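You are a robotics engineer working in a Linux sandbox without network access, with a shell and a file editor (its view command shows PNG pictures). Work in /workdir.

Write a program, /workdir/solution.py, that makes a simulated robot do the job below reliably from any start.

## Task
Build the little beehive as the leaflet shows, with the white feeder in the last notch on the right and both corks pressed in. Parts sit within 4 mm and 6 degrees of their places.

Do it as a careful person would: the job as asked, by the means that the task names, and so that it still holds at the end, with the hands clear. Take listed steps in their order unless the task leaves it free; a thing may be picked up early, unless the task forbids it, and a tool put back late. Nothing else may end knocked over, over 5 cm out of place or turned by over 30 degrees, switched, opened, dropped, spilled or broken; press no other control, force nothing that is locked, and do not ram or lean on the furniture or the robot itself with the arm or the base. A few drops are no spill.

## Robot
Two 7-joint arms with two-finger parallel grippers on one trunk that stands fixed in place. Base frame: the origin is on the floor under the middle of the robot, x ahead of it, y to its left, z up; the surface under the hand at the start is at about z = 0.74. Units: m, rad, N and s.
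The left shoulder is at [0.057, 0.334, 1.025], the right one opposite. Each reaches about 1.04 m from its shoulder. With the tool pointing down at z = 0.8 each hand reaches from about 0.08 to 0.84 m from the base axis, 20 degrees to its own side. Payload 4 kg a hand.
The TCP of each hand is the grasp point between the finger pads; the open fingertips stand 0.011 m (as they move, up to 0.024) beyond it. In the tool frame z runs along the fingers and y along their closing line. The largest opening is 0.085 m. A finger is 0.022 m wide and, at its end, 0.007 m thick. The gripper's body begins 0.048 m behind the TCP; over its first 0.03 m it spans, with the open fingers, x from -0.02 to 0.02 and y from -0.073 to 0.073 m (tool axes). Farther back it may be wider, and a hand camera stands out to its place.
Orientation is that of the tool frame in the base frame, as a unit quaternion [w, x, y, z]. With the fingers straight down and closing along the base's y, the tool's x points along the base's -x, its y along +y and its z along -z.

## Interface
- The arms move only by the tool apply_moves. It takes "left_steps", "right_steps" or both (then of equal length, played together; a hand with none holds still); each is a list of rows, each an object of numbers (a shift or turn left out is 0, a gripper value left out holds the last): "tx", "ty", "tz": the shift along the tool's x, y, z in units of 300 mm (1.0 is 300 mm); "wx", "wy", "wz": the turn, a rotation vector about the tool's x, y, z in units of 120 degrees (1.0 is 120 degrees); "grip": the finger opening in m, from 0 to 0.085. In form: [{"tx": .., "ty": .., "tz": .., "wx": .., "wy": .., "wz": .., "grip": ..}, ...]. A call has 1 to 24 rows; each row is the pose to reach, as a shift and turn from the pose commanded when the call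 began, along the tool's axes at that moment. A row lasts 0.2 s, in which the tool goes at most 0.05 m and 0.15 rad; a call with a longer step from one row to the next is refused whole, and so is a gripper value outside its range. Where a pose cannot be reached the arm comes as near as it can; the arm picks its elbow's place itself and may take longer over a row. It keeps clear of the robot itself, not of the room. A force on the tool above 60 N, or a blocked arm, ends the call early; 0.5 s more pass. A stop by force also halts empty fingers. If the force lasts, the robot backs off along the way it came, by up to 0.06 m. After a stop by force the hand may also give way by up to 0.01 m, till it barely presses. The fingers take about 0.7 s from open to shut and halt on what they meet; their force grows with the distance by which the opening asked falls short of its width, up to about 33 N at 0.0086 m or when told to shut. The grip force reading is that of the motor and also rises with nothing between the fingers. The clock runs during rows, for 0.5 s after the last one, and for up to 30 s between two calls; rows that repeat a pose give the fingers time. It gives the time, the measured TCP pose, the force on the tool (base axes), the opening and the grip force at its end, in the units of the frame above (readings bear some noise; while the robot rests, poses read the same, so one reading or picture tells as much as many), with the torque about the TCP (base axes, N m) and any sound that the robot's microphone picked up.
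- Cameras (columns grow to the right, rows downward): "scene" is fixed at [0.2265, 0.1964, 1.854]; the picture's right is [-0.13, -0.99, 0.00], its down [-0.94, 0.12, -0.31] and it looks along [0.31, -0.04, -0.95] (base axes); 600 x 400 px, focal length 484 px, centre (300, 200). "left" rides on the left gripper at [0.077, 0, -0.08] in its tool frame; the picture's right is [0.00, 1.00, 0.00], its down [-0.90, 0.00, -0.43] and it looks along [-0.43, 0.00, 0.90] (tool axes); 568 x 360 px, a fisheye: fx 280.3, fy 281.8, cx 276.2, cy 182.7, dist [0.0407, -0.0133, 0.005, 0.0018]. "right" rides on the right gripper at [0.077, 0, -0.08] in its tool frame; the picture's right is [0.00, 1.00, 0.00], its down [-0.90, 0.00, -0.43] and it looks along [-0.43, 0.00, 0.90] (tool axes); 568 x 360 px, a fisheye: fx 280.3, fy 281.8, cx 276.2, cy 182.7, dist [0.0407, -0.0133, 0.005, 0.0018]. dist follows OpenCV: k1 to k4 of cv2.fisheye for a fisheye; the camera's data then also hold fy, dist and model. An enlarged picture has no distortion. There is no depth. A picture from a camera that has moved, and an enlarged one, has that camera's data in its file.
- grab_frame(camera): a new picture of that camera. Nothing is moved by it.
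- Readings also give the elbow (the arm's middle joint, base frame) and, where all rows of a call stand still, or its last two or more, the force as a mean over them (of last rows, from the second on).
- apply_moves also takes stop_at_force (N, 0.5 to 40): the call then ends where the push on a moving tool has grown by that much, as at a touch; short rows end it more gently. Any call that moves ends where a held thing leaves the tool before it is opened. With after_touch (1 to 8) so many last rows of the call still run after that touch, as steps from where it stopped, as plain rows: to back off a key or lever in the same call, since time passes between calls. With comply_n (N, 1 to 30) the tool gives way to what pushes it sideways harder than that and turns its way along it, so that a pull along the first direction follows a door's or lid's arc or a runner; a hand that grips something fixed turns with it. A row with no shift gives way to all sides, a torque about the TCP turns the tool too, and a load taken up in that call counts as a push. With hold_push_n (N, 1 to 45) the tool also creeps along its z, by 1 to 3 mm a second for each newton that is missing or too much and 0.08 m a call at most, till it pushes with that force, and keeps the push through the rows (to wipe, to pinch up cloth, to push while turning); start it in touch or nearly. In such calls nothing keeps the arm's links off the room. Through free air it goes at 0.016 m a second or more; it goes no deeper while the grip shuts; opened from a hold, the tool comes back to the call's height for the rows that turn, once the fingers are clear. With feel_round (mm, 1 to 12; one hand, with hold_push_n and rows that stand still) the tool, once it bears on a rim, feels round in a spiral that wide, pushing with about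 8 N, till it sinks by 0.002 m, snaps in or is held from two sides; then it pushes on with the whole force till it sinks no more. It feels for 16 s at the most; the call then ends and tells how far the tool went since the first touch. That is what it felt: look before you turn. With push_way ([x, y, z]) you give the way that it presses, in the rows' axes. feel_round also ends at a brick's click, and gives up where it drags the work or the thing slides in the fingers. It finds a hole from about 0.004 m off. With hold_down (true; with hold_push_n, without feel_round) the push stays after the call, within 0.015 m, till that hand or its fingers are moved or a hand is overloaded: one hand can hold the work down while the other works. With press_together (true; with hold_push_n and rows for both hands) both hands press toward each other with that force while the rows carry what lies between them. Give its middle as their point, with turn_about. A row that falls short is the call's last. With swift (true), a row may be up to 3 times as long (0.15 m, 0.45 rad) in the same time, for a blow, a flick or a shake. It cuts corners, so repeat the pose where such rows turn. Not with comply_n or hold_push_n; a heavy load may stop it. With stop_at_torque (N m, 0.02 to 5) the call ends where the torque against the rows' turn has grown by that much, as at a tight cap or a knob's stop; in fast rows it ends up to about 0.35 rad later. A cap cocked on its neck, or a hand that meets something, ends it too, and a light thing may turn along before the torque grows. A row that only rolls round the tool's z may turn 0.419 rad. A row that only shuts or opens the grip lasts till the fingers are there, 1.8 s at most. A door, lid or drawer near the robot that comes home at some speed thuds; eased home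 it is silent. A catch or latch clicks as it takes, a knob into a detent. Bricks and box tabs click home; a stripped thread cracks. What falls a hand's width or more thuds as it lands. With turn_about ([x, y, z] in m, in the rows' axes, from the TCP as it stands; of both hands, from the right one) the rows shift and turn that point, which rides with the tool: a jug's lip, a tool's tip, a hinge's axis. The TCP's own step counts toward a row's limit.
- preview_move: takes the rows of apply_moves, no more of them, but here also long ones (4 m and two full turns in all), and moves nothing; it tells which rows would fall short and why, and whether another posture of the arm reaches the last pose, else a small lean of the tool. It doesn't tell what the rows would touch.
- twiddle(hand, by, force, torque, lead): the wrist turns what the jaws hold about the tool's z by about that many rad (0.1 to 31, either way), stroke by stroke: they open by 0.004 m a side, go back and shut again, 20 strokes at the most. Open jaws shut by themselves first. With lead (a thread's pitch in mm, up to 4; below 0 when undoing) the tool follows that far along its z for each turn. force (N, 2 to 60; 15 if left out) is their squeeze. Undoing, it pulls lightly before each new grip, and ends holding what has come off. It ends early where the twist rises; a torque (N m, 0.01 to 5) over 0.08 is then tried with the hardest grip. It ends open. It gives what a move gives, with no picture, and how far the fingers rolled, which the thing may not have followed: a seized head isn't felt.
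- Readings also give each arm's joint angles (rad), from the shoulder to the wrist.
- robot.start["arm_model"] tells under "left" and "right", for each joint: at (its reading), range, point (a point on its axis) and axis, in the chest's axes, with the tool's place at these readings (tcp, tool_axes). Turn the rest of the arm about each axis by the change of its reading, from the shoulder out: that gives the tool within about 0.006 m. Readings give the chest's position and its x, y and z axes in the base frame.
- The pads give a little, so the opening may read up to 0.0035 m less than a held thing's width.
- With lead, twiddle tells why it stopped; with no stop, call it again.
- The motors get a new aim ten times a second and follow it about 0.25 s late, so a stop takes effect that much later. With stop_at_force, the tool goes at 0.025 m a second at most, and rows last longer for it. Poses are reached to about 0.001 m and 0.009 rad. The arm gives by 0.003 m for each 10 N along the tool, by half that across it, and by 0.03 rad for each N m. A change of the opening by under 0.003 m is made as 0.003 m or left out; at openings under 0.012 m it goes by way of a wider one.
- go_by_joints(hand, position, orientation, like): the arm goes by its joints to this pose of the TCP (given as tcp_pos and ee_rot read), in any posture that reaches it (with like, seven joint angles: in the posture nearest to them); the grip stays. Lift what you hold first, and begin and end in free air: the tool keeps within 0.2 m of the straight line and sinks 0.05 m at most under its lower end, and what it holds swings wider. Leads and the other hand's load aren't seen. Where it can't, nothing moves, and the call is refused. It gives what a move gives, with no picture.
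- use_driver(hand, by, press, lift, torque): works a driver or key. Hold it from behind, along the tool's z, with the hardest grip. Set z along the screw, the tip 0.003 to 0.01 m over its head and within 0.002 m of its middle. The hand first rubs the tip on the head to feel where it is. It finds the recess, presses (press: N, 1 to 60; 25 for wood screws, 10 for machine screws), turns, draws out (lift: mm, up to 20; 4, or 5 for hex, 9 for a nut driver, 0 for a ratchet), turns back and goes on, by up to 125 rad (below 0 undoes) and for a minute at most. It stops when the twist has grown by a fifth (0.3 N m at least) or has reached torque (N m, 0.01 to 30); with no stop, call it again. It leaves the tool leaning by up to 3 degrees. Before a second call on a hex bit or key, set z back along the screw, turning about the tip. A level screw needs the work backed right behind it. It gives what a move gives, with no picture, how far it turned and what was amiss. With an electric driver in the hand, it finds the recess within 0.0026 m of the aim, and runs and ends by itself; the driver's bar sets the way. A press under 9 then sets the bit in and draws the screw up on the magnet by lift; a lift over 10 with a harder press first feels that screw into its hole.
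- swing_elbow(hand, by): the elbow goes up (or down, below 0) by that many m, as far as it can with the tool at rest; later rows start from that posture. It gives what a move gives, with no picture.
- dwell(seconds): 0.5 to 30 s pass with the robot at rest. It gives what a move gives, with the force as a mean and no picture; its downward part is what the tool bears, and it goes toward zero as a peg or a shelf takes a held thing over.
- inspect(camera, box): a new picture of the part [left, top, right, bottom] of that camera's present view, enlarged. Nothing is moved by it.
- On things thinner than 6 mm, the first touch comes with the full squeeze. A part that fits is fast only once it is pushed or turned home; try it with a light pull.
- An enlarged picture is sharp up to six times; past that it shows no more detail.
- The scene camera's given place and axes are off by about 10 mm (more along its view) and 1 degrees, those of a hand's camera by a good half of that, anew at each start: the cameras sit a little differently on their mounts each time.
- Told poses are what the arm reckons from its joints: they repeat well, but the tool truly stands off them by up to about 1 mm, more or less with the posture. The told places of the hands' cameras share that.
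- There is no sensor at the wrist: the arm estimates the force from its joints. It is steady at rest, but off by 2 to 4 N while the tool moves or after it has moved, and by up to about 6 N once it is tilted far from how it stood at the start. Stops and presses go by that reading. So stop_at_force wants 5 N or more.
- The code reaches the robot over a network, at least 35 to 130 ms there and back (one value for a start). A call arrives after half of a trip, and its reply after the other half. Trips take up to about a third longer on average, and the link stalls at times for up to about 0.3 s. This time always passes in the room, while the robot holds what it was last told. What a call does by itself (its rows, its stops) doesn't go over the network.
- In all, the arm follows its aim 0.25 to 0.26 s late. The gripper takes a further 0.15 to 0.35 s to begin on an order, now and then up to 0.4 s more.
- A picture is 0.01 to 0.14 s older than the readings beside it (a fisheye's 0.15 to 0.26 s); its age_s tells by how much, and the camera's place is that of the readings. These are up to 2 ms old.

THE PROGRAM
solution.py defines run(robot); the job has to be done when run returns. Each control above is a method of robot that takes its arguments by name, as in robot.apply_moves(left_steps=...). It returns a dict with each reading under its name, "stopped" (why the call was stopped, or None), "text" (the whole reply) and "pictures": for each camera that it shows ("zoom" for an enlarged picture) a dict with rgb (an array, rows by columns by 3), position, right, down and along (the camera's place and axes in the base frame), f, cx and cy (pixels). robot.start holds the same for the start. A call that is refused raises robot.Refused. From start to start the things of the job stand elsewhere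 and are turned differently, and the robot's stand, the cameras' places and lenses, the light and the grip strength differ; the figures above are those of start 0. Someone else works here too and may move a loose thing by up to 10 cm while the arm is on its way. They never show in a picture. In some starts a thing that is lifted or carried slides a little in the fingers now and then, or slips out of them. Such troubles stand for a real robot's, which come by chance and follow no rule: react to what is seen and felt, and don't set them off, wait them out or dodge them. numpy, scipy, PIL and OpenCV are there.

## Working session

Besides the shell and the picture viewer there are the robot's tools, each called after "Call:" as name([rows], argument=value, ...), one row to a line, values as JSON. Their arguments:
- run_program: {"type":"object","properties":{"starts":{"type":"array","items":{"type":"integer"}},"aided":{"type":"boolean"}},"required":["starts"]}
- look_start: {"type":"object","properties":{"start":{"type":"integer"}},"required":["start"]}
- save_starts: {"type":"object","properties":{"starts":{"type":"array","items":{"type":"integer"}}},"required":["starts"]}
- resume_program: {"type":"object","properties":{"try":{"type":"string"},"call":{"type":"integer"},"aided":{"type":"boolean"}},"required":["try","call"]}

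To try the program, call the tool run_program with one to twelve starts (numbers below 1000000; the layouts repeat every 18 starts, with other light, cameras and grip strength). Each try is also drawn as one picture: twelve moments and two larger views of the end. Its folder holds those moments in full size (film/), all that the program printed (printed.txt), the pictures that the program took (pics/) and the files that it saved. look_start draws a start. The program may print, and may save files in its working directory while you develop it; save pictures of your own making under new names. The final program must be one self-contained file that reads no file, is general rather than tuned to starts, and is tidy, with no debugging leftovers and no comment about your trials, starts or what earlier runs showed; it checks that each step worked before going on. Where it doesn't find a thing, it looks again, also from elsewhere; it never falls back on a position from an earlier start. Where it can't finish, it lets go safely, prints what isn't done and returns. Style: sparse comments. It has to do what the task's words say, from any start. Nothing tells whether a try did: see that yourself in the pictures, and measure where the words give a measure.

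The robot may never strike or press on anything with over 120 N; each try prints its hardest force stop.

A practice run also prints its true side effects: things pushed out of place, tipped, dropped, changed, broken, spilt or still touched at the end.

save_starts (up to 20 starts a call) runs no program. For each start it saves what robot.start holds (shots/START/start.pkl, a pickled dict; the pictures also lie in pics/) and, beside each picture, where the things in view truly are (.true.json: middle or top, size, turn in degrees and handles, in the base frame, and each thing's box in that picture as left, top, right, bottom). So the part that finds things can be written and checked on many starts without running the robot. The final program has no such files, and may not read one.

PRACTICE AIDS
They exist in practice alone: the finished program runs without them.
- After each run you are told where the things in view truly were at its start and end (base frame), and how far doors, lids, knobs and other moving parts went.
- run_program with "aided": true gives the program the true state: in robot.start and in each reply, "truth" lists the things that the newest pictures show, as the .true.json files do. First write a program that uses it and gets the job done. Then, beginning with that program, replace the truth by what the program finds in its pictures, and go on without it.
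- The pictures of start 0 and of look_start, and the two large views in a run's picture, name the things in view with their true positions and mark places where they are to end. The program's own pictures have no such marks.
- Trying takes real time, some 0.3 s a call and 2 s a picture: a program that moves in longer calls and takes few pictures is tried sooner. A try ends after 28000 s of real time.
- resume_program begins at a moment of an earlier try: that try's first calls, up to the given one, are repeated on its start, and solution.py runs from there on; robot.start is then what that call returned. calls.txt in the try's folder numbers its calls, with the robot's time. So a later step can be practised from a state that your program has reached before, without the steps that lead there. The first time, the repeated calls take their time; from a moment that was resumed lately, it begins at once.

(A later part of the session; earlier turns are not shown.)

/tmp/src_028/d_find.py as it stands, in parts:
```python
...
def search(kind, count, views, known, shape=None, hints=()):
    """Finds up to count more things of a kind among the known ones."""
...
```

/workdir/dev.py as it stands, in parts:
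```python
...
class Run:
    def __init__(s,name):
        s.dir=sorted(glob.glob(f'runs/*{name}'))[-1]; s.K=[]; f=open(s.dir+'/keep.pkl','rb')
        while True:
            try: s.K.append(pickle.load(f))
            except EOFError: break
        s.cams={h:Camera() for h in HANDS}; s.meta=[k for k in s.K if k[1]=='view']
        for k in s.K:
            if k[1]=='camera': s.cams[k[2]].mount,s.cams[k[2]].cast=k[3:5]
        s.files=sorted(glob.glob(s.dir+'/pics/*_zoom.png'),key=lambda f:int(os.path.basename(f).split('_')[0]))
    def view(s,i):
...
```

```bash
cd /workdir && cat src/f_bench.py src/d_find.py
```

```text
# ---------------------------------------------------------------- the bench

LOOKOUTS = {"left": ((0.2, 0.62), (0.5, 0.62), (0.74, 0.52), (0.76, 0.28), (0.52, 0.4), (0.33, 0.36), (0.22, 0.12),
                     (0.42, 0.08), (0.62, 0.12)),
            "right": ((0.28, -0.54), (0.56, -0.5), (0.46, -0.3), (0.28, -0.16), (0.66, -0.14))}
TABLE_TOP = Body("table", pose(EZ * TABLE), Shape(block(OTHER, (-300, 1300), 1000, (-100, 0)), pitch=0))
OPEN, SEATED = 0.085, (0.002, 0.002, 0.002, 0.01, 0.01, 0.02)


def sits(part, seat, times=1):
    """Whether a part is in a seat, allowing for a cork's roundness and for a wall's ends, which the grooves hide."""
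    D = inv(seat) @ part.T
    slack = 7 if part.kind == "cork" else (9, 3.5, 3.5) if part.kind in WALLS else 3.5
    angle = norm(D[:3, 2] - EZ) if part.kind == "cork" else norm(rotvec(D))
    return max(norm(D[:3, 3] / MM / slack), angle / 0.08) < times


class Bench:
    """The two arms, and what their cameras have shown of the things on the table."""

    def __init__(self, robot):
        readings = dict(robot.start)
        self.arms = [Arm(robot, readings, name) for name in HANDS]
        self.things, self.hive, self.spots, self.recounted = [], [], [], False
        self.clutter = TABLE_TOP.put(pose(EZ * (TABLE + 0.16)))

    def other(self, arm):
        return self.arms[arm is self.arms[0]]

    def loose(self, kind):
        return [b for b in self.things if b.kind == kind and b not in self.hive]

    def without(self, *bodies):
        return [b for b in self.things if b not in bodies]

    def robot_parts(self, arm):
        other = self.other(arm)
        return [arm.column, other.column, *other.bodies(other.rest)]

    def park(self, arm):
        if np.abs(arm.joints - arm.rest)[:6].max() > 0.45:
            arm.travel(arm.forward(arm.rest)[0], [TABLE_TOP, self.clutter, *self.things])

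    def go(self, arm, T, part=None):
        self.park(self.other(arm))
        load = part and part.put(inv(arm.pose) @ part.T)
        arm.travel(T, [TABLE_TOP, self.clutter, *self.robot_parts(arm), *self.without(part)], load)

    def look(self, arm):
        return arm.look(self.other(arm).bodies(self.other(arm).joints))

    def look_from(self, arm, spots):
        views = []
        for spot in spots:
            eye = np.array([*spot, 1.2])
            R = arm.facing(eye, 0.35)
            T = pose(eye - R @ LENS, R)
            if arm.solve(T) is not None and room(hand_at(T, OPEN), [self.clutter, *self.robot_parts(arm)]) > 0.04:
                with contextlib.suppress(Blocked):
                    self.go(arm, T)
                    views.append(self.look(arm))
        return views or [self.look(arm)]

    def rolled_views(self, arm, floor):
        R = arm.facing(floor[:3, 3], 0.25)
        q = arm.solve(pose(floor[:3, 3] - 0.25 * R[:, 2], R))
        views = []
        for q[6] in (2.1, 0.7, -0.7, -2.1):
            self.go(arm, arm.forward(q)[0])
            views.append(self.look(arm))
        return views

    def survey(self):
        """Calibrates both cameras on the floor and finds everything on the table."""
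        views, floor = [], None
        for arm in self.arms:
            for shift in ((0, 0), (0.04, -0.06), (-0.03, 0.06)):
                own = self.look_from(arm, np.add(LOOKOUTS[arm.name], shift))
                arm.camera.balance([v.rgb for v in own])
                floor = find_floor(own) if floor is None else floor
                rolled = [] if floor is None else self.rolled_views(arm, floor)
                floor = calibrate(arm.camera, rolled, own, floor) if rolled else None
                keep("camera", arm.name, arm.camera.mount, arm.camera.cast, floor)  # DEV
                if floor is not None:
                    break
            else:
                raise Trouble("the floor was not found")
            views += own + rolled
        search_all(views, self.things)
        self.hive = self.loose("floor")
        if self.missing():
            views = self.recount(views=views)
        self.clutter, self.spots = survey_ground(views, self.things)
        keep("ground", list(zip(self.clutter.shape.lo, self.clutter.shape.hi, self.clutter.shape.colours)), self.spots)  # DEV

    def missing(self):
        return [kind for kind, count in COUNTS.items() if sum(b.kind == kind for b in self.things) < count]

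    def forget_absent(self, views):
        """Drops the loose things that the pictures show not to be where they were."""
        gone = [b for b in self.without(*self.hive) if absent(b, views, self.without(b))]
        note("absent", [b.kind for b in gone]) if gone else None  # DEV
        self.things = self.without(*gone)
        return gone

    def find_hive(self, views):
        if not self.hive:
            return
        whole, rest = joined(self.hive), self.without(*self.hive)
        if absent(whole, views, rest) or len(best_views(whole, views, rest, 3)) == 3:
            found = [whole] if settle(whole, views, rest).quality > SEEN else search("floor", 1, views, rest, whole.shape)
            if found:
                carry(self.hive, found[0].T)

    def audit(self, views):
        """Strikes parts that have been knocked out of their places off the hive's list."""
        for part in self.hive[1:]:
            others, seen = self.without(part), part.put(part.T)
            shown = best_views(part, views, others, 3)
            fit([Belief(seen, SEATED)], shown, others, (2.5, 1.5, 1.2))
            if len(shown) < 3 or quality(seen if sits(seen, part.T) else part, shown, others) > SEEN:
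                continue
            seen = settle(part.put(part.T), views, others, 1.5, True)
            note("audit", part.kind, quality(part, shown, others), seen.quality, gap(seen.T, part.T))  # DEV
            if seen.quality > SURE and not sits(seen, part.T) and not clashes(seen, others):
                part.T = seen.T
                self.hive.remove(part)
            elif part.kind in ("post", "cork") and absent(part, shown, others):
                self.hive.remove(part)
                self.things.remove(part)

    def measure_hive(self, arm, tool):
        """Measures the hive with an empty hand, for a part that will hide it."""
        self.go(arm, backed(tool, 0.04))
        whole = joined(self.hive)
        if settle(whole, [self.look(arm)], self.without(*self.hive), 0.3).quality < SEEN - 0.1:
            self.recount(whole.middle)
            raise Trouble("the hive is not where it was")
        note("hive", whole.quality, *shown(whole.T, self.hive[0].T))  # DEV
        carry(self.hive, whole.T)

    def find_anew(self, part, near=None, *poses):
        self.things, self.hive = self.without(part), [b for b in self.hive if b is not part]
        self.recount(part.middle if near is None else near, hints=[part, *map(part.put, poses)])

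    def recount(self, near=None, views=(), hints=()):
        """Looks anew for what has moved or is missing: round a point first, then from all over."""
        rounds = [[(arm, np.add(LOOKOUTS[arm.name], shift)) for arm in self.arms] for shift in ((0.04, 0.07), (-0.04, -0.07))]
        if near is not None:
            ring = near[:2] + np.array([(-0.16, 0), (-0.03, 0.14), (0.1, 0.02), (-0.03, -0.14), (-0.02, 0)])
            rounds.insert(0, [(self.arms[int(near[1] < -0.05)], ring)])
        views, self.recounted = list(views), True
        for arm, spots in itertools.chain(*rounds):
            views += self.look_from(arm, spots)
            self.forget_absent(views)
            self.find_hive(views)
            search_all(views, self.things, self.hive, hints)
            self.hive = self.hive or self.loose("floor")
            if not self.missing():
                self.audit(views)
            note("recount", self.missing())  # DEV
            keep("scene", [(b.kind, b.T) for b in self.things])  # DEV
            if not self.missing():
                break
        return views


# ---------------------------------------------------------------- finding the things

COUNTS = {"floor": 1, "roof": 1, "screen": 1, "stand": 1, "feeder": 1, "frame": 5, "front": 1, "rack": 1, "back": 1,
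          "side": 2, "strip": 1, "gate": 1, "post": 4, "cork": 2}
WALLS, HANGERS, FIXTURES = ("side", "back", "front"), ("frame", "feeder"), ("stand", "rack", "strip")
HOLDS = [*(("stand", kind, at(x, 0, 96)) for kind in HANGERS for x in range(-100, 101, 40)),
         *(("rack", kind, at(0, y, 6)) for kind in WALLS for y in (-75, -25, 25, 75)),
         *(("strip", "post", at(x, 0, 30)) for x in STRIP_SOCKETS),
         ("strip", "gate", at(STRIP_SLOT - 1.55, 0, 5, PI / 2))]
LEVEL = (0.005, 0.005, 0.001, 0.004, 0.004, 0.05)
FREE = (0.005, 0.005, 0.005, 0.08, 0.08, 0.08)
CLOSE, SEEN, SURE = 0.4, 0.48, 0.66


def spins(count, span=2 * PI, tilt=(0, 0, 0)):
    return [rot(EZ * span * k / count) @ rot(tilt) for k in range(count)]


def resting(shape, rotations, height=0):
    return [pose(np.r_[-(R @ shape.middle)[:2], TABLE + height * MM - (shape.corners @ R[2]).min()], R) for R in rotations]


def usual_rests(kind, shape):
    rotations = {"post": spins(6, PI / 2) + spins(30, PI, EX * PI / 2), "cork": spins(1), "floor": spins(90),
                 "gate": spins(24, tilt=-EX * PI / 2) + spins(24, tilt=EX * 1.29) + spins(24, tilt=EY * PI / 2),
                 "stand": spins(90)}.get(kind, spins(45, PI))
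    return resting(shape, rotations, 6 if kind in WALLS else 16 if kind in HANGERS else 0)


def odd_rests(kind, shape):
    if kind == "cork":
        tumbles = spins(1) + spins(12, tilt=EX) + spins(12, tilt=EX * PI / 2) + spins(1, tilt=EX * PI)
        return resting(shape, tumbles) + resting(shape, spins(1), RIDGE)
    if kind not in ("post", "gate"):
        return []
    leans = [R @ roll for tilt in np.arange(0.17, 1.6, 0.17) for R in spins(int(30 * np.sin(tilt)), tilt=EX * tilt)
             for roll in (spins(2, PI / 2) if kind == "post" else spins(2))]
    return resting(shape, leans) + resting(shape, spins(30, tilt=EX * PI / 2), DECK)


def guesses(kind, known):
    """Poses that follow from a known holder, or from the things in it."""
    return ([b.T @ T for holder, part, T in HOLDS if part == kind for b in known if b.kind == holder]
            + [levelled(b.T @ inv(T))
               for holder, part, T in HOLDS if holder == kind != "strip" for b in known if b.kind == part])


def look_alikes(body):
    """Poses in which the body has much the same outline."""
    def about(R, *point):
        return at(*point) @ pose(R=R) @ inv(at(*point))
    flip = rot(EX * PI)
    if body.kind == "post":
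        turns = [F @ pose(R=R) for F in (np.eye(4), about(flip, 0, 0, 60), about(flip, 0, 0, 53)) for R in spins(4)]
    elif body.kind == "gate":
        turns = [about(F @ R, 0, -1.5, 34) for F in (np.eye(3), flip) for R in spins(2)]
    elif body.kind == "side":
        turns = [about(flip if body.T[2, 2] < 0 else np.eye(3), 0, 0, 50)]
    elif body.kind in WALLS and body.T[2, 2] < 0.9:
        turns = [about(F @ R, 0, 0, 50) for F in (np.eye(3), flip) for R in spins(1 + (body.kind == "front"))]
    else:
        turns = [pose(R=R) for R in spins(2 if body.kind in ("floor", "front", "strip", "stand") else 1)]
    return [shifted(body.T @ T, EZ * (body.bottom - body.put(body.T @ T).bottom)) for T in turns]


def belief_in(body, free=False):
    if free:
        return Belief(body, FREE)
    if body.kind in WALLS:
        return Belief(body, (0.005, 0.005, 0.001, 0.08, 0.004, 0.05), body.T[:3, :3], body.T[:3, 3])
    return Belief(body, (0.005, 0.005, 0.001, 0.02, 0.02, 0.08) if body.kind in ("post", "gate") else LEVEL)


def nearby(body, others, far=0.12):
    return [b for b in others if b is not body and norm(b.middle - body.middle) < b.shape.radius + body.shape.radius + far]


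def telltale(body, views, others):
    """How well the pictures bear out the landing board, which tells the floor's front from its back."""
    if body.kind != "floor":
        return 0.0
    points = apply(body.T, SHAPES["floor"].face[SHAPES["floor"].tint == YELLOW])
    votes = np.concatenate([v.tinted(points[None], YELLOW)[0][v.sees(points, [body, *others])] for v in views])
    return (votes - 0.3).sum() / (len(votes) + 10)


def first_tries(body, free):
    """Poses to start a fit from, where one start can lead astray."""
    if body.kind == "cork":
        place = np.r_[body.middle[:2], body.bottom - TABLE]
        return [body.T] + [shifted(T, place) for T in odd_rests("cork", body.shape)[:-1]] * free
    twist = 0.07 * EX if body.kind in WALLS else 0.5 * EZ if free or body.kind == "post" and body.T[2, 2] > 0.9 else None
    return [body.T] if twist is None else [body.T, body.T @ turn(twist), body.T @ turn(-twist)]


def unrolled(T, before):
    """A round body's pose, rolled so that its x axis is level, or as it was before if the body stands on end."""
    z = T[:3, 2]
    x = unit(np.cross(EZ if abs(z[2]) < 0.94 else before[:3, 1], z))
    return pose(T[:3, 3], np.c_[x, np.cross(z, x), z])


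def settle(body, views, others, wide=1.0, free=False):
    """Brings a rough pose onto the pictures, and picks the best of its look-alikes."""
    near = nearby(body, others)
    views = best_views(body, views, near, 5)
    shift, swing = wide * max(0.004, 0.06 * body.shape.radius), wide * np.clip(0.006 / body.shape.radius, 0.05, 0.15)
    spread = np.array([shift, shift, 0, 0.07 * (body.kind in WALLS), 0, swing])
    if free:
        spread = np.array([shift, shift, shift, swing, swing, 0.25])
    elif body.kind == "post" and body.T[2, 2] > 0.9:
        spread[5] = 0.25
    trials = {}
    for start in first_tries(body, free):
        if any(trial.quality > SURE + 0.06 for trial in trials):
            break
        rough, axes = body.put(start), start[:3, :3] if free else rot(EZ * yaw_of(start))
        polish(rough, views, near, spread, axes, first=900)
        poses = look_alikes(rough) if quality(rough, views, near) > 0.2 else []
        for trial in map(body.put, poses):
            if len(poses) > 1:
                polish(trial, views, near, 0.4 * spread, axes, rounds=3)
            fit([belief_in(trial, free)], views, near, (2.5, 1.5, 1.2))
            marks = evidence(trial, views, near)
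            trial.quality = marks.sum() / (len(marks) + 8)
            trials[trial] = (marks + 0.4 * telltale(trial, views, near) - 0.4).sum()
    best = max(trials, key=lambda t: (t.quality > CLOSE, trials[t]), default=body.put(body.T))
    body.T, body.quality = unrolled(best.T, body.T) if body.kind == "cork" else best.T, best.quality
    if free and body.kind == "cork" and body.T[2, 2] > 0.75 and body.bottom < TABLE + 0.012:
        # On the table, a cork cannot stay slightly tilted.
        body.T = levelled(pose(body.middle, body.T[:3, :3]))
        return settle(body, views, others, 0.6)
    return body


def absent(body, views, others):
    """Whether the pictures show other colours where the body should be."""
    votes = [view.tinted(apply(body.T, body.shape.face[None, rows]), body.shape.tint[rows])[0]
             for view in views for rows in [view.faces_of(body, others)] if len(rows) > 15]
    return bool(votes) and np.concatenate(votes).mean() < 0.5 and quality(body, views, others) < 0.25


def clashes(body, others):
    points = thin(body.shape.face - 0.002 * body.shape.normal, 150)
    points = apply(body.T, points[points[:, 2] > 0.01] if body.kind == "cork" else points)
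    for other in nearby(body, others, 0):
        local = apply(inv(other.T), points)
        alike = other.kind == body.kind or {other.kind, body.kind} <= {*WALLS} or {other.kind, body.kind} <= {*HANGERS}
        if alike and (np.abs(local - other.shape.middle) < other.shape.half).all(1).mean() > 0.15:
            return True
        if other.shape.inside(local).mean() > 0.15:
            return True
    return body.bottom < TABLE - 0.005


def fallen(kind, views, known):
    """The likeliest poses of a part that may have come to rest anyhow."""
    shape = SHAPES[kind]
    poses = Wireframe(views, known, np.bitwise_or.reduce(shape.tint)).propose(shape, 400)
    trials = list(itertools.islice((Body(kind, T) for T in poses if not clashes(Body(kind, T), known)), 50))
    for trial in trials:
        near = nearby(trial, known)
        trial.quality = quality(trial, best_views(trial, views, near, 3), near)
    best = []
    for trial in sorted(trials, key=lambda t: -t.quality):
        if trial.quality > 0.25 and all(norm(trial.middle - other.middle) > 3 * MM for other in best):
            best.append(trial)
    return [trial.T for trial in best[:6]]


def search(kind, count, views, known, shape=None, hints=()):
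    """Finds up to count more things of a kind among the known ones."""
    shape, trials = shape or SHAPES[kind], []

    def chosen(least):
        found = []
        for trial in sorted(trials, key=lambda t: -t.quality):
            if trial.quality > least and len(found) < count and not clashes(trial, found):
                found.append(trial)
        return found

    def attempt(poses, wide=1.0, free=False):
        for T in poses:
            trial, others = Body(kind, T, shape), known + chosen(SURE)
            if len(chosen(SURE)) < count and not clashes(trial, others if wide < 1 else chosen(SURE)):
                if not clashes(settle(trial, views, others, wide, free), others):
                    trials.append(trial)
    attempt([b.T for b in hints if b.kind == kind] + guesses(kind, known), 0.6)
    for rests, free in ((usual_rests(kind, shape), False), (odd_rests(kind, shape), True)):
        if rests and len(chosen(SURE)) < count:
            space = ColourSpace(views, known + chosen(SURE), set(shape.tint.tolist()))
            attempt(space.propose(shape, rests, 2 * (count - len(chosen(SURE))) + 3), free=free)
    if len(chosen(SEEN + 0.08)) < count and kind not in ("floor", "cork", *FIXTURES):
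        attempt(fallen(kind, views, known + chosen(SEEN + 0.08)), 0.6, True)
    note("search", kind, [round(float(t.quality), 2) for t in trials if t.quality])  # DEV
    return chosen(SEEN)


def align(views, known, built):
    """Evens out the arms' small errors between the pictures."""
    sure = [belief_in(b) for b in known if b.quality > SEEN and b.kind not in ("post", "gate") and b not in built]
    fit(sure, views, known, (3, 2, 1.5, 1.2), {view: (0.0015, 0.003) for view in views})


def search_all(views, known, built=(), hints=()):
    """Adds what the pictures show of the missing things to the known ones."""
    def missing(kind):
        return COUNTS[kind] - sum(b.kind == kind for b in known)
    for kind in [*COUNTS, "rack", "stand", *WALLS, *HANGERS]:
        if kind == "stand" and missing(kind) and missing("frame") == 5 and missing("feeder"):
            hung = [Body("frame" if x < 100 else "feeder", at(x, 0, 96)) for x in range(-100, 101, 40)]
            load = [Body(kind, np.eye(4)), *hung]
            for stand in search(kind, 1, views, known, Group(load)):
                carry(load, stand.T)
                known += load
                for body in hung:
                    if settle(body, views, known, 0.3).quality < SEEN:
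                        known.remove(body)
        if kind in ("front", "gate"):
            align(views, known, built)
        if missing(kind):
            known += search(kind, missing(kind), views, known, hints=hints)


def survey_ground(views, known):
    """Blocks round whatever else stands on or behind the table, and spots well inside the table's rim."""
    space = ColourSpace(views, known, {TOP, ANY}, 0.008)
    solid = (space.share[TOP][:5].mean(0) < 0.22) & (space.share[ANY][:5].min(0) > 0.5) & (space.inland > 0.01)
    for body in known:
        local = apply(inv(body.T), space.spots(solid)) - body.shape.middle
        solid[solid] = (np.abs(local) > body.shape.half + 0.015).any(1)
    patches, count = ndimage.label(ndimage.binary_closing(ndimage.binary_opening(solid, np.ones((3, 3))), np.ones((7, 7))))
    boxes = block(OTHER, (space.spots(space.inland > 0)[:, 0].max() / MM + 10, 1400), 1000, (0, 350))
    for k in range(count):
        x, y, _ = space.spots(patches == k + 1).T / MM
        if np.ptp(y) < 220 or x.min() < np.median([b.middle[0] for b in known]) + 0.1:
            boxes += block(OTHER, (x.min() - 15, x.max() + 15), (y.min() - 15, y.max() + 15), (0, 150))
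            continue
        # The wide one is the leaflet, which leans back.
        for row, step in itertools.product(np.arange(y.min(), y.max() + 30, 60), range(5)):
            foot = x[np.abs(y - row) < 40].min()
            boxes += block(OTHER, (foot + 30 * step, 1400), around(row, 30), (0, 55 * (step + 1)))
    lattice = np.zeros(solid.shape, bool)
    lattice[::4, ::4] = True
    return Body("clutter", pose(EZ * TABLE), Shape(boxes, pitch=0)), space.spots(lattice & (space.inland > 0.08))


def floor_in(view, T):
    """The floor's pose in the camera's own frame, if this picture shows it well."""
    body = Body("floor", T)
    if view.sees(apply(T, thin(body.shape.face, 80)), []).mean() < 0.55:
        return None
    polish(body, [view], [], [0.009, 0.009, 0.004, 0, 0, 0.03], rounds=6, first=900)
    fit([Belief(body, [0.02] * 6)], [view], reaches=(4, 3, 2, 1.5, 1, 1))
    return inv(view.T) @ body.T if quality(body, [view]) > 0.55 else None


def find_floor(views):
    """A rough pose of the floor, from pictures whose cameras are not yet calibrated."""
    for T in ColourSpace(views, [], {WOOD, YELLOW}).propose(SHAPES["floor"], usual_rests("floor", SHAPES["floor"]), 3):
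        for view in best_views(Body("floor", T), views, [], 3):
            seen = floor_in(view, T)
            if seen is not None:
                return max(look_alikes(Body("floor", view.T @ seen)), key=lambda P: telltale(Body("floor", P), views, []))
    return None


def calibrate(camera, rolled, others, floor):
    """Learns the camera's mount from pictures of the floor; those in rolled differ only by a roll of the wrist."""
    rolled, others = ([(v.told, T) for v in group for T in [floor_in(v, floor)] if T is not None]
                      for group in (rolled, others))
    if len(rolled) < 2:
        return None

    def unpack(x):
        return (pose(x[:3], rot(x[3:6])), pose([x[6], x[7], TABLE], rot(EZ * x[8])), pose(x[9:12], rot(x[12:])))

    def misfit(x):
        mount, place, sag = unpack(x)
        errors = [x[:6] / 0.01, x[9:] / np.repeat([0.001, 0.003], 3)]
        for group, seen_at, doubt in ((rolled, place @ sag, (0.0002, 0.0015)), (others, place, (0.0015, 0.004))):
            for told, T in group:
                D = inv(seen_at) @ told @ mount @ T
                errors.append(np.r_[D[:3, 3], rotvec(D)] / np.repeat(doubt, 3))
        return np.concatenate(errors)
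    start = np.r_[np.zeros(6), floor[:2, 3], yaw_of(floor), np.zeros(6)]
    result = least_squares(misfit, start, loss="soft_l1", x_scale=0.001)
    camera.mount, place, _ = unpack(result.x)
    note("calibrated", len(rolled), len(others), (result.x * 1000).round(1), result.fun.std().round(2))  # DEV
    return place
```

```bash
cd /workdir && cat > cs.py <<'E'
# cs.py RUN cols width ids...
import sys,cv2,glob,numpy as np
d=glob.glob('runs/'+sys.argv[1]+'*')[0] if not sys.argv[1].startswith('runs') else sys.argv[1]
cols,w=int(sys.argv[2]),int(sys.argv[3]); ims=[]
for a in sys.argv[4:]:
    im=cv2.imread(f'{d}/pics/{int(a):03d}_zoom.png'); im=cv2.resize(im,(w,int(w*im.shape[0]/im.shape[1])),interpolation=cv2.INTER_AREA)
    cv2.putText(im,a,(5,22),0,0.7,(255,255,0),2); ims.append(im)
while len(ims)%cols: ims.append(0*ims[0])
cv2.imwrite('v/m.png',np.vstack([np.hstack(ims[i:i+cols]) for i in range(0,len(ims),cols)]))
E
timeout 60 python3 cs.py 028_start281 4 400 222 224 237 244 260 266 285 300 325 336 354 368 376 386 395 407
```

```text
(no output)
```

View /workdir/v/m.png

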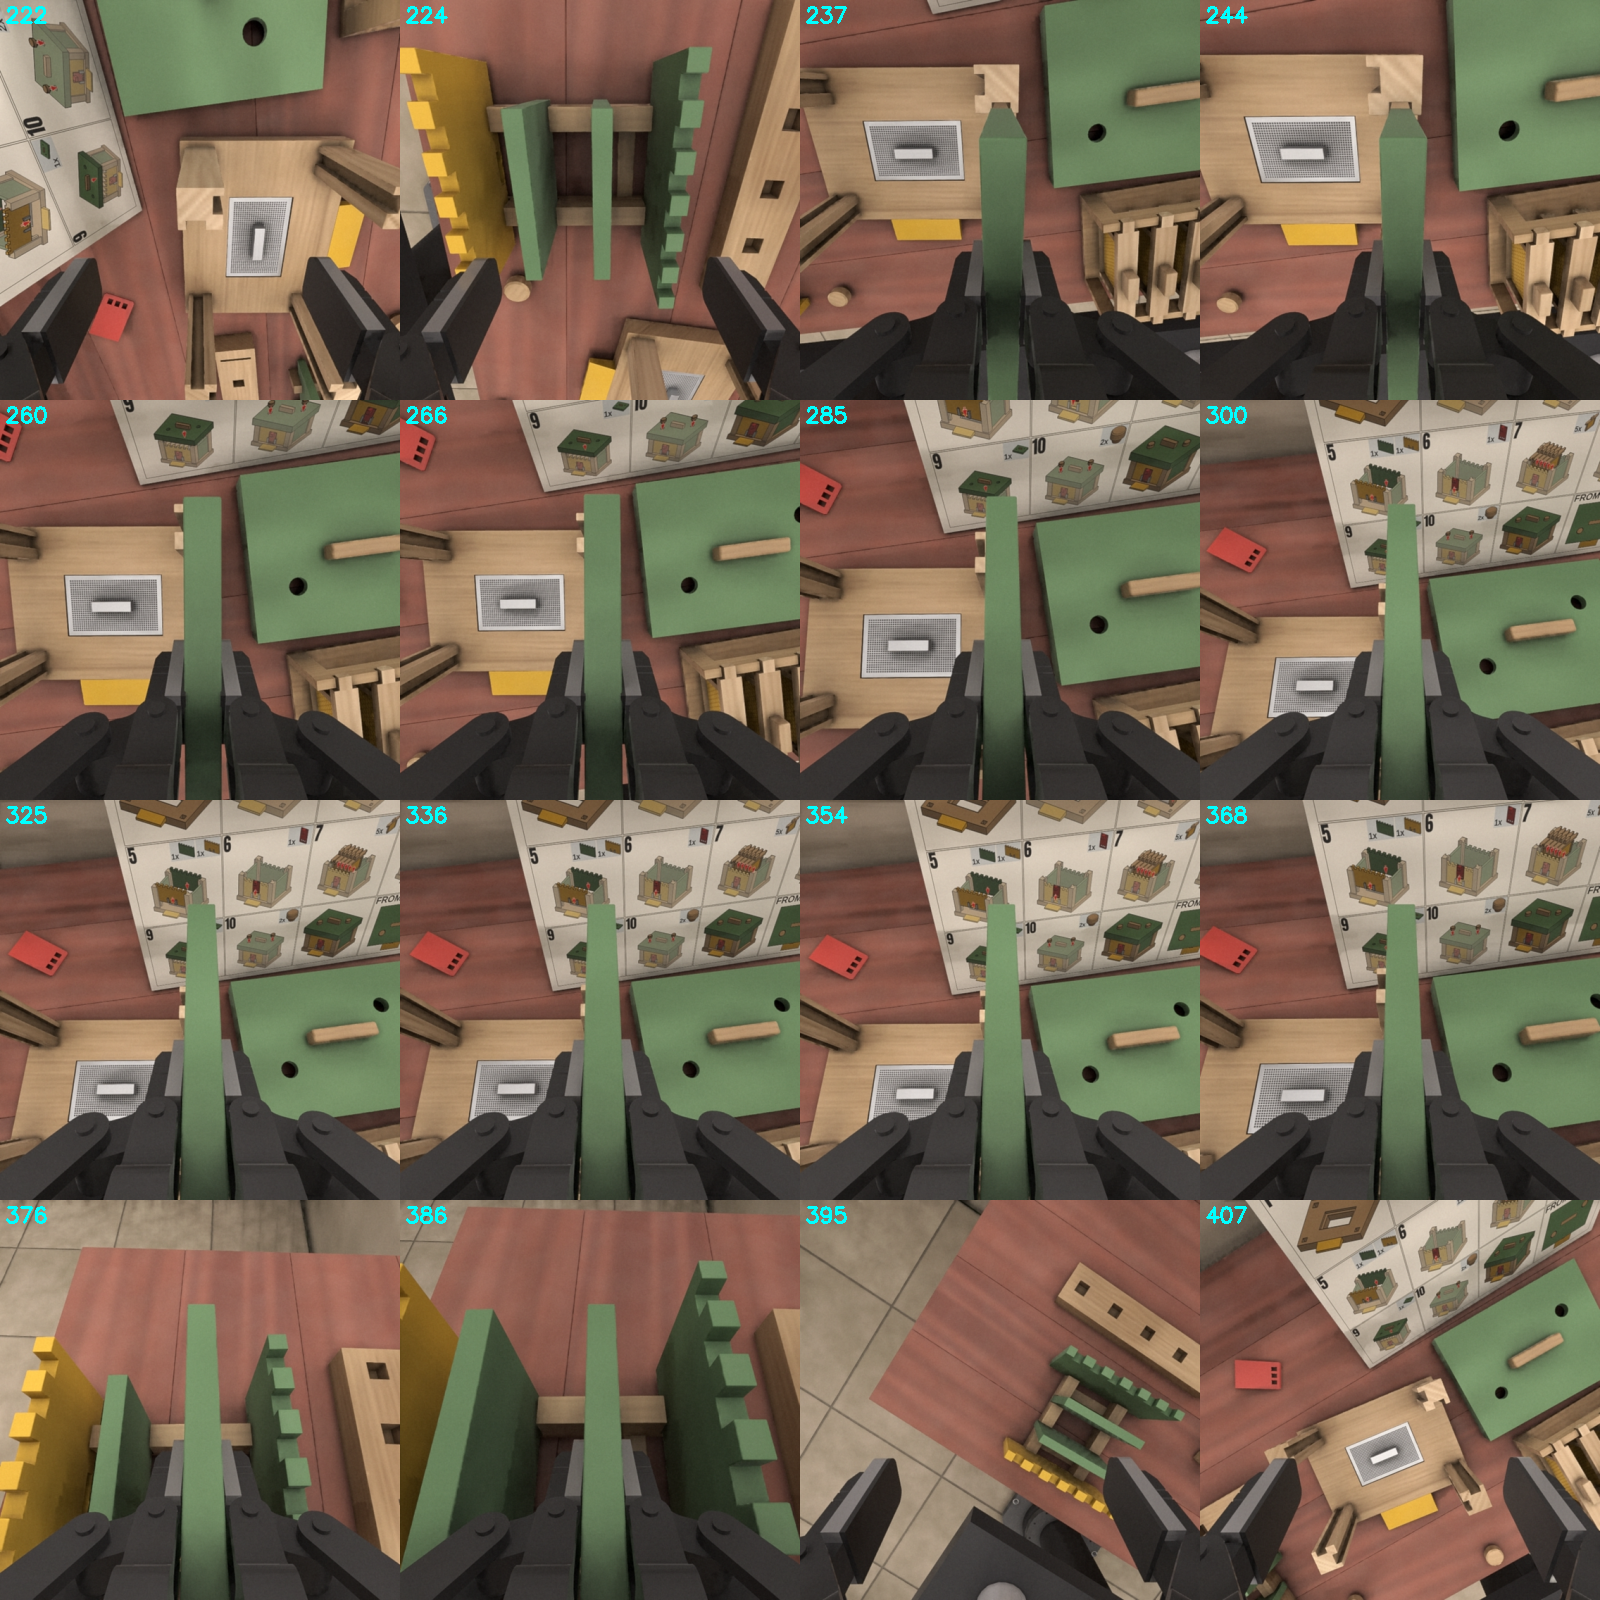

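```bash
cd /workdir && timeout 60 python3 cs.py 028_start281 4 400 246 248 250 252 254 256 258 260 411 414 426 454 456 469 495 498 501 510 514 530
```

```text
(no output)
```

View /workdir/v/m.png

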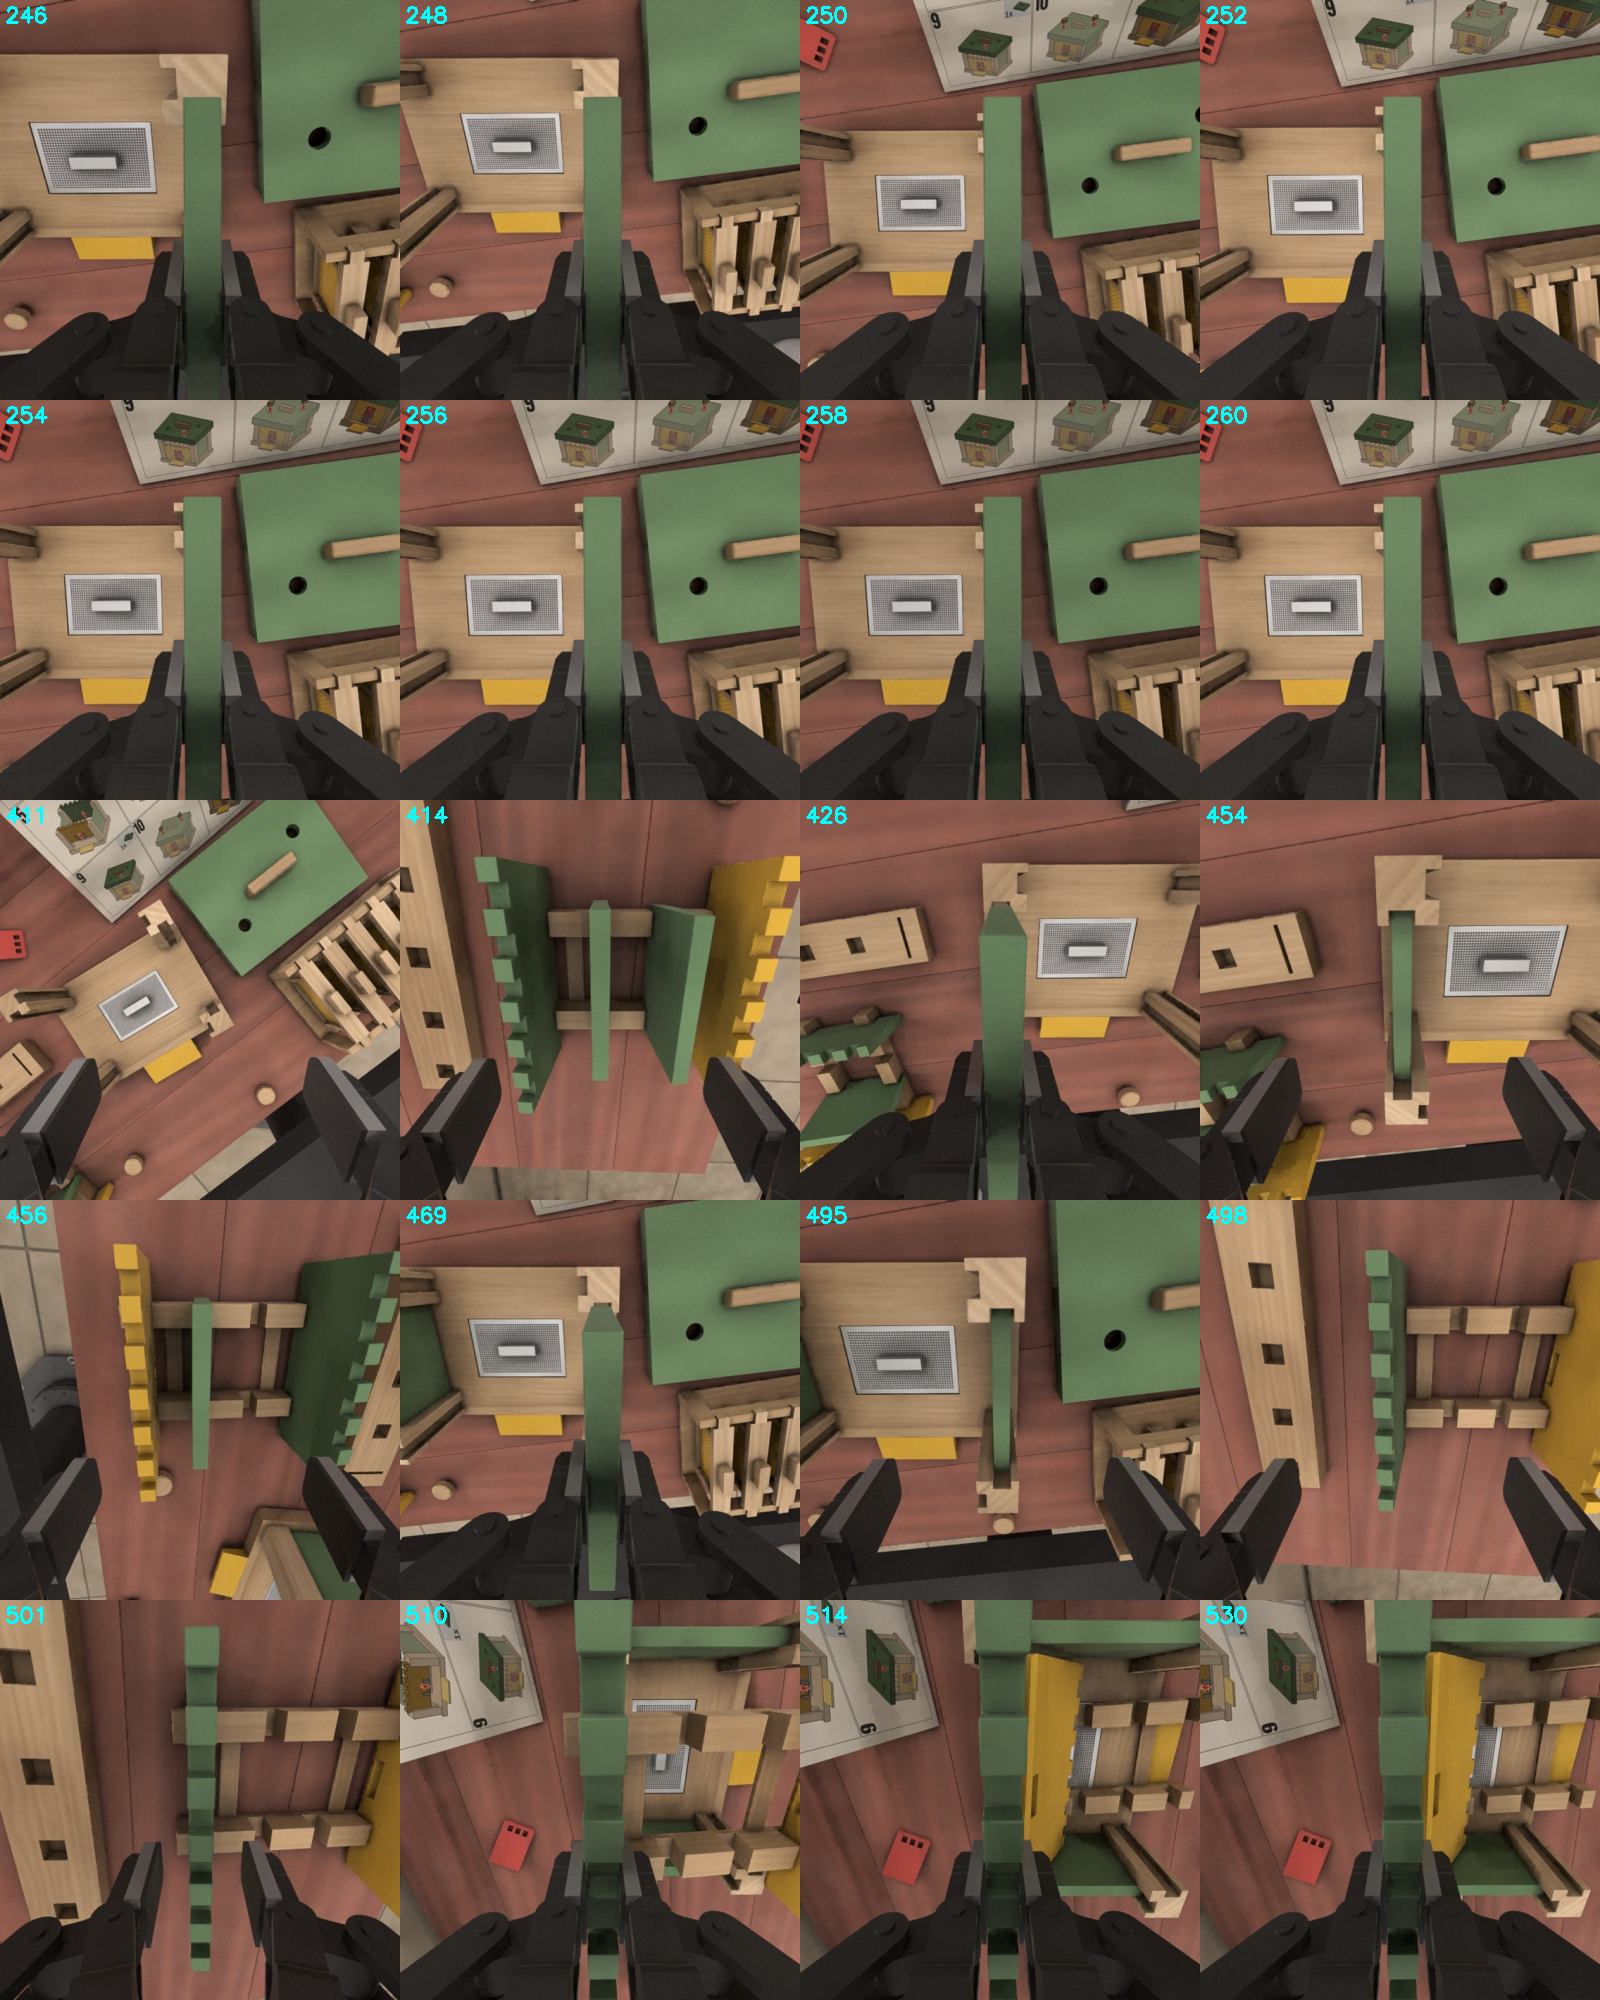

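```bash
cd /workdir && cat > ends.py <<'E'
# ends.py prefix : last hand picture before the press and the film's last moment of each run
import sys,cv2,glob,numpy as np,re
ims=[]
for d in sorted(glob.glob('runs/'+sys.argv[1]+'*')):
    if 'built' not in open(d+'/printed.txt').read(): continue
    z=sorted(glob.glob(d+'/pics/*_zoom.png'),key=lambda p:int(re.search(r'(\d+)_zoom',p)[1]))
    a=cv2.resize(cv2.imread(z[-1]),(300,300),interpolation=cv2.INTER_AREA)
    b=cv2.imread(sorted(glob.glob(d+'/film/*.png'))[-1]); b=cv2.resize(b,(450,300),interpolation=cv2.INTER_AREA)
    im=np.hstack([a,b]); cv2.putText(im,d[-3:],(5,22),0,0.7,(255,255,0),2); ims.append(im)
while len(ims)%2: ims.append(0*ims[0])
cv2.imwrite('v/m.png',np.vstack([np.hstack(ims[i:i+2]) for i in range(0,len(ims),2)]))
E
timeout 60 python3 ends.py 028_
```

```text
(no output)
```

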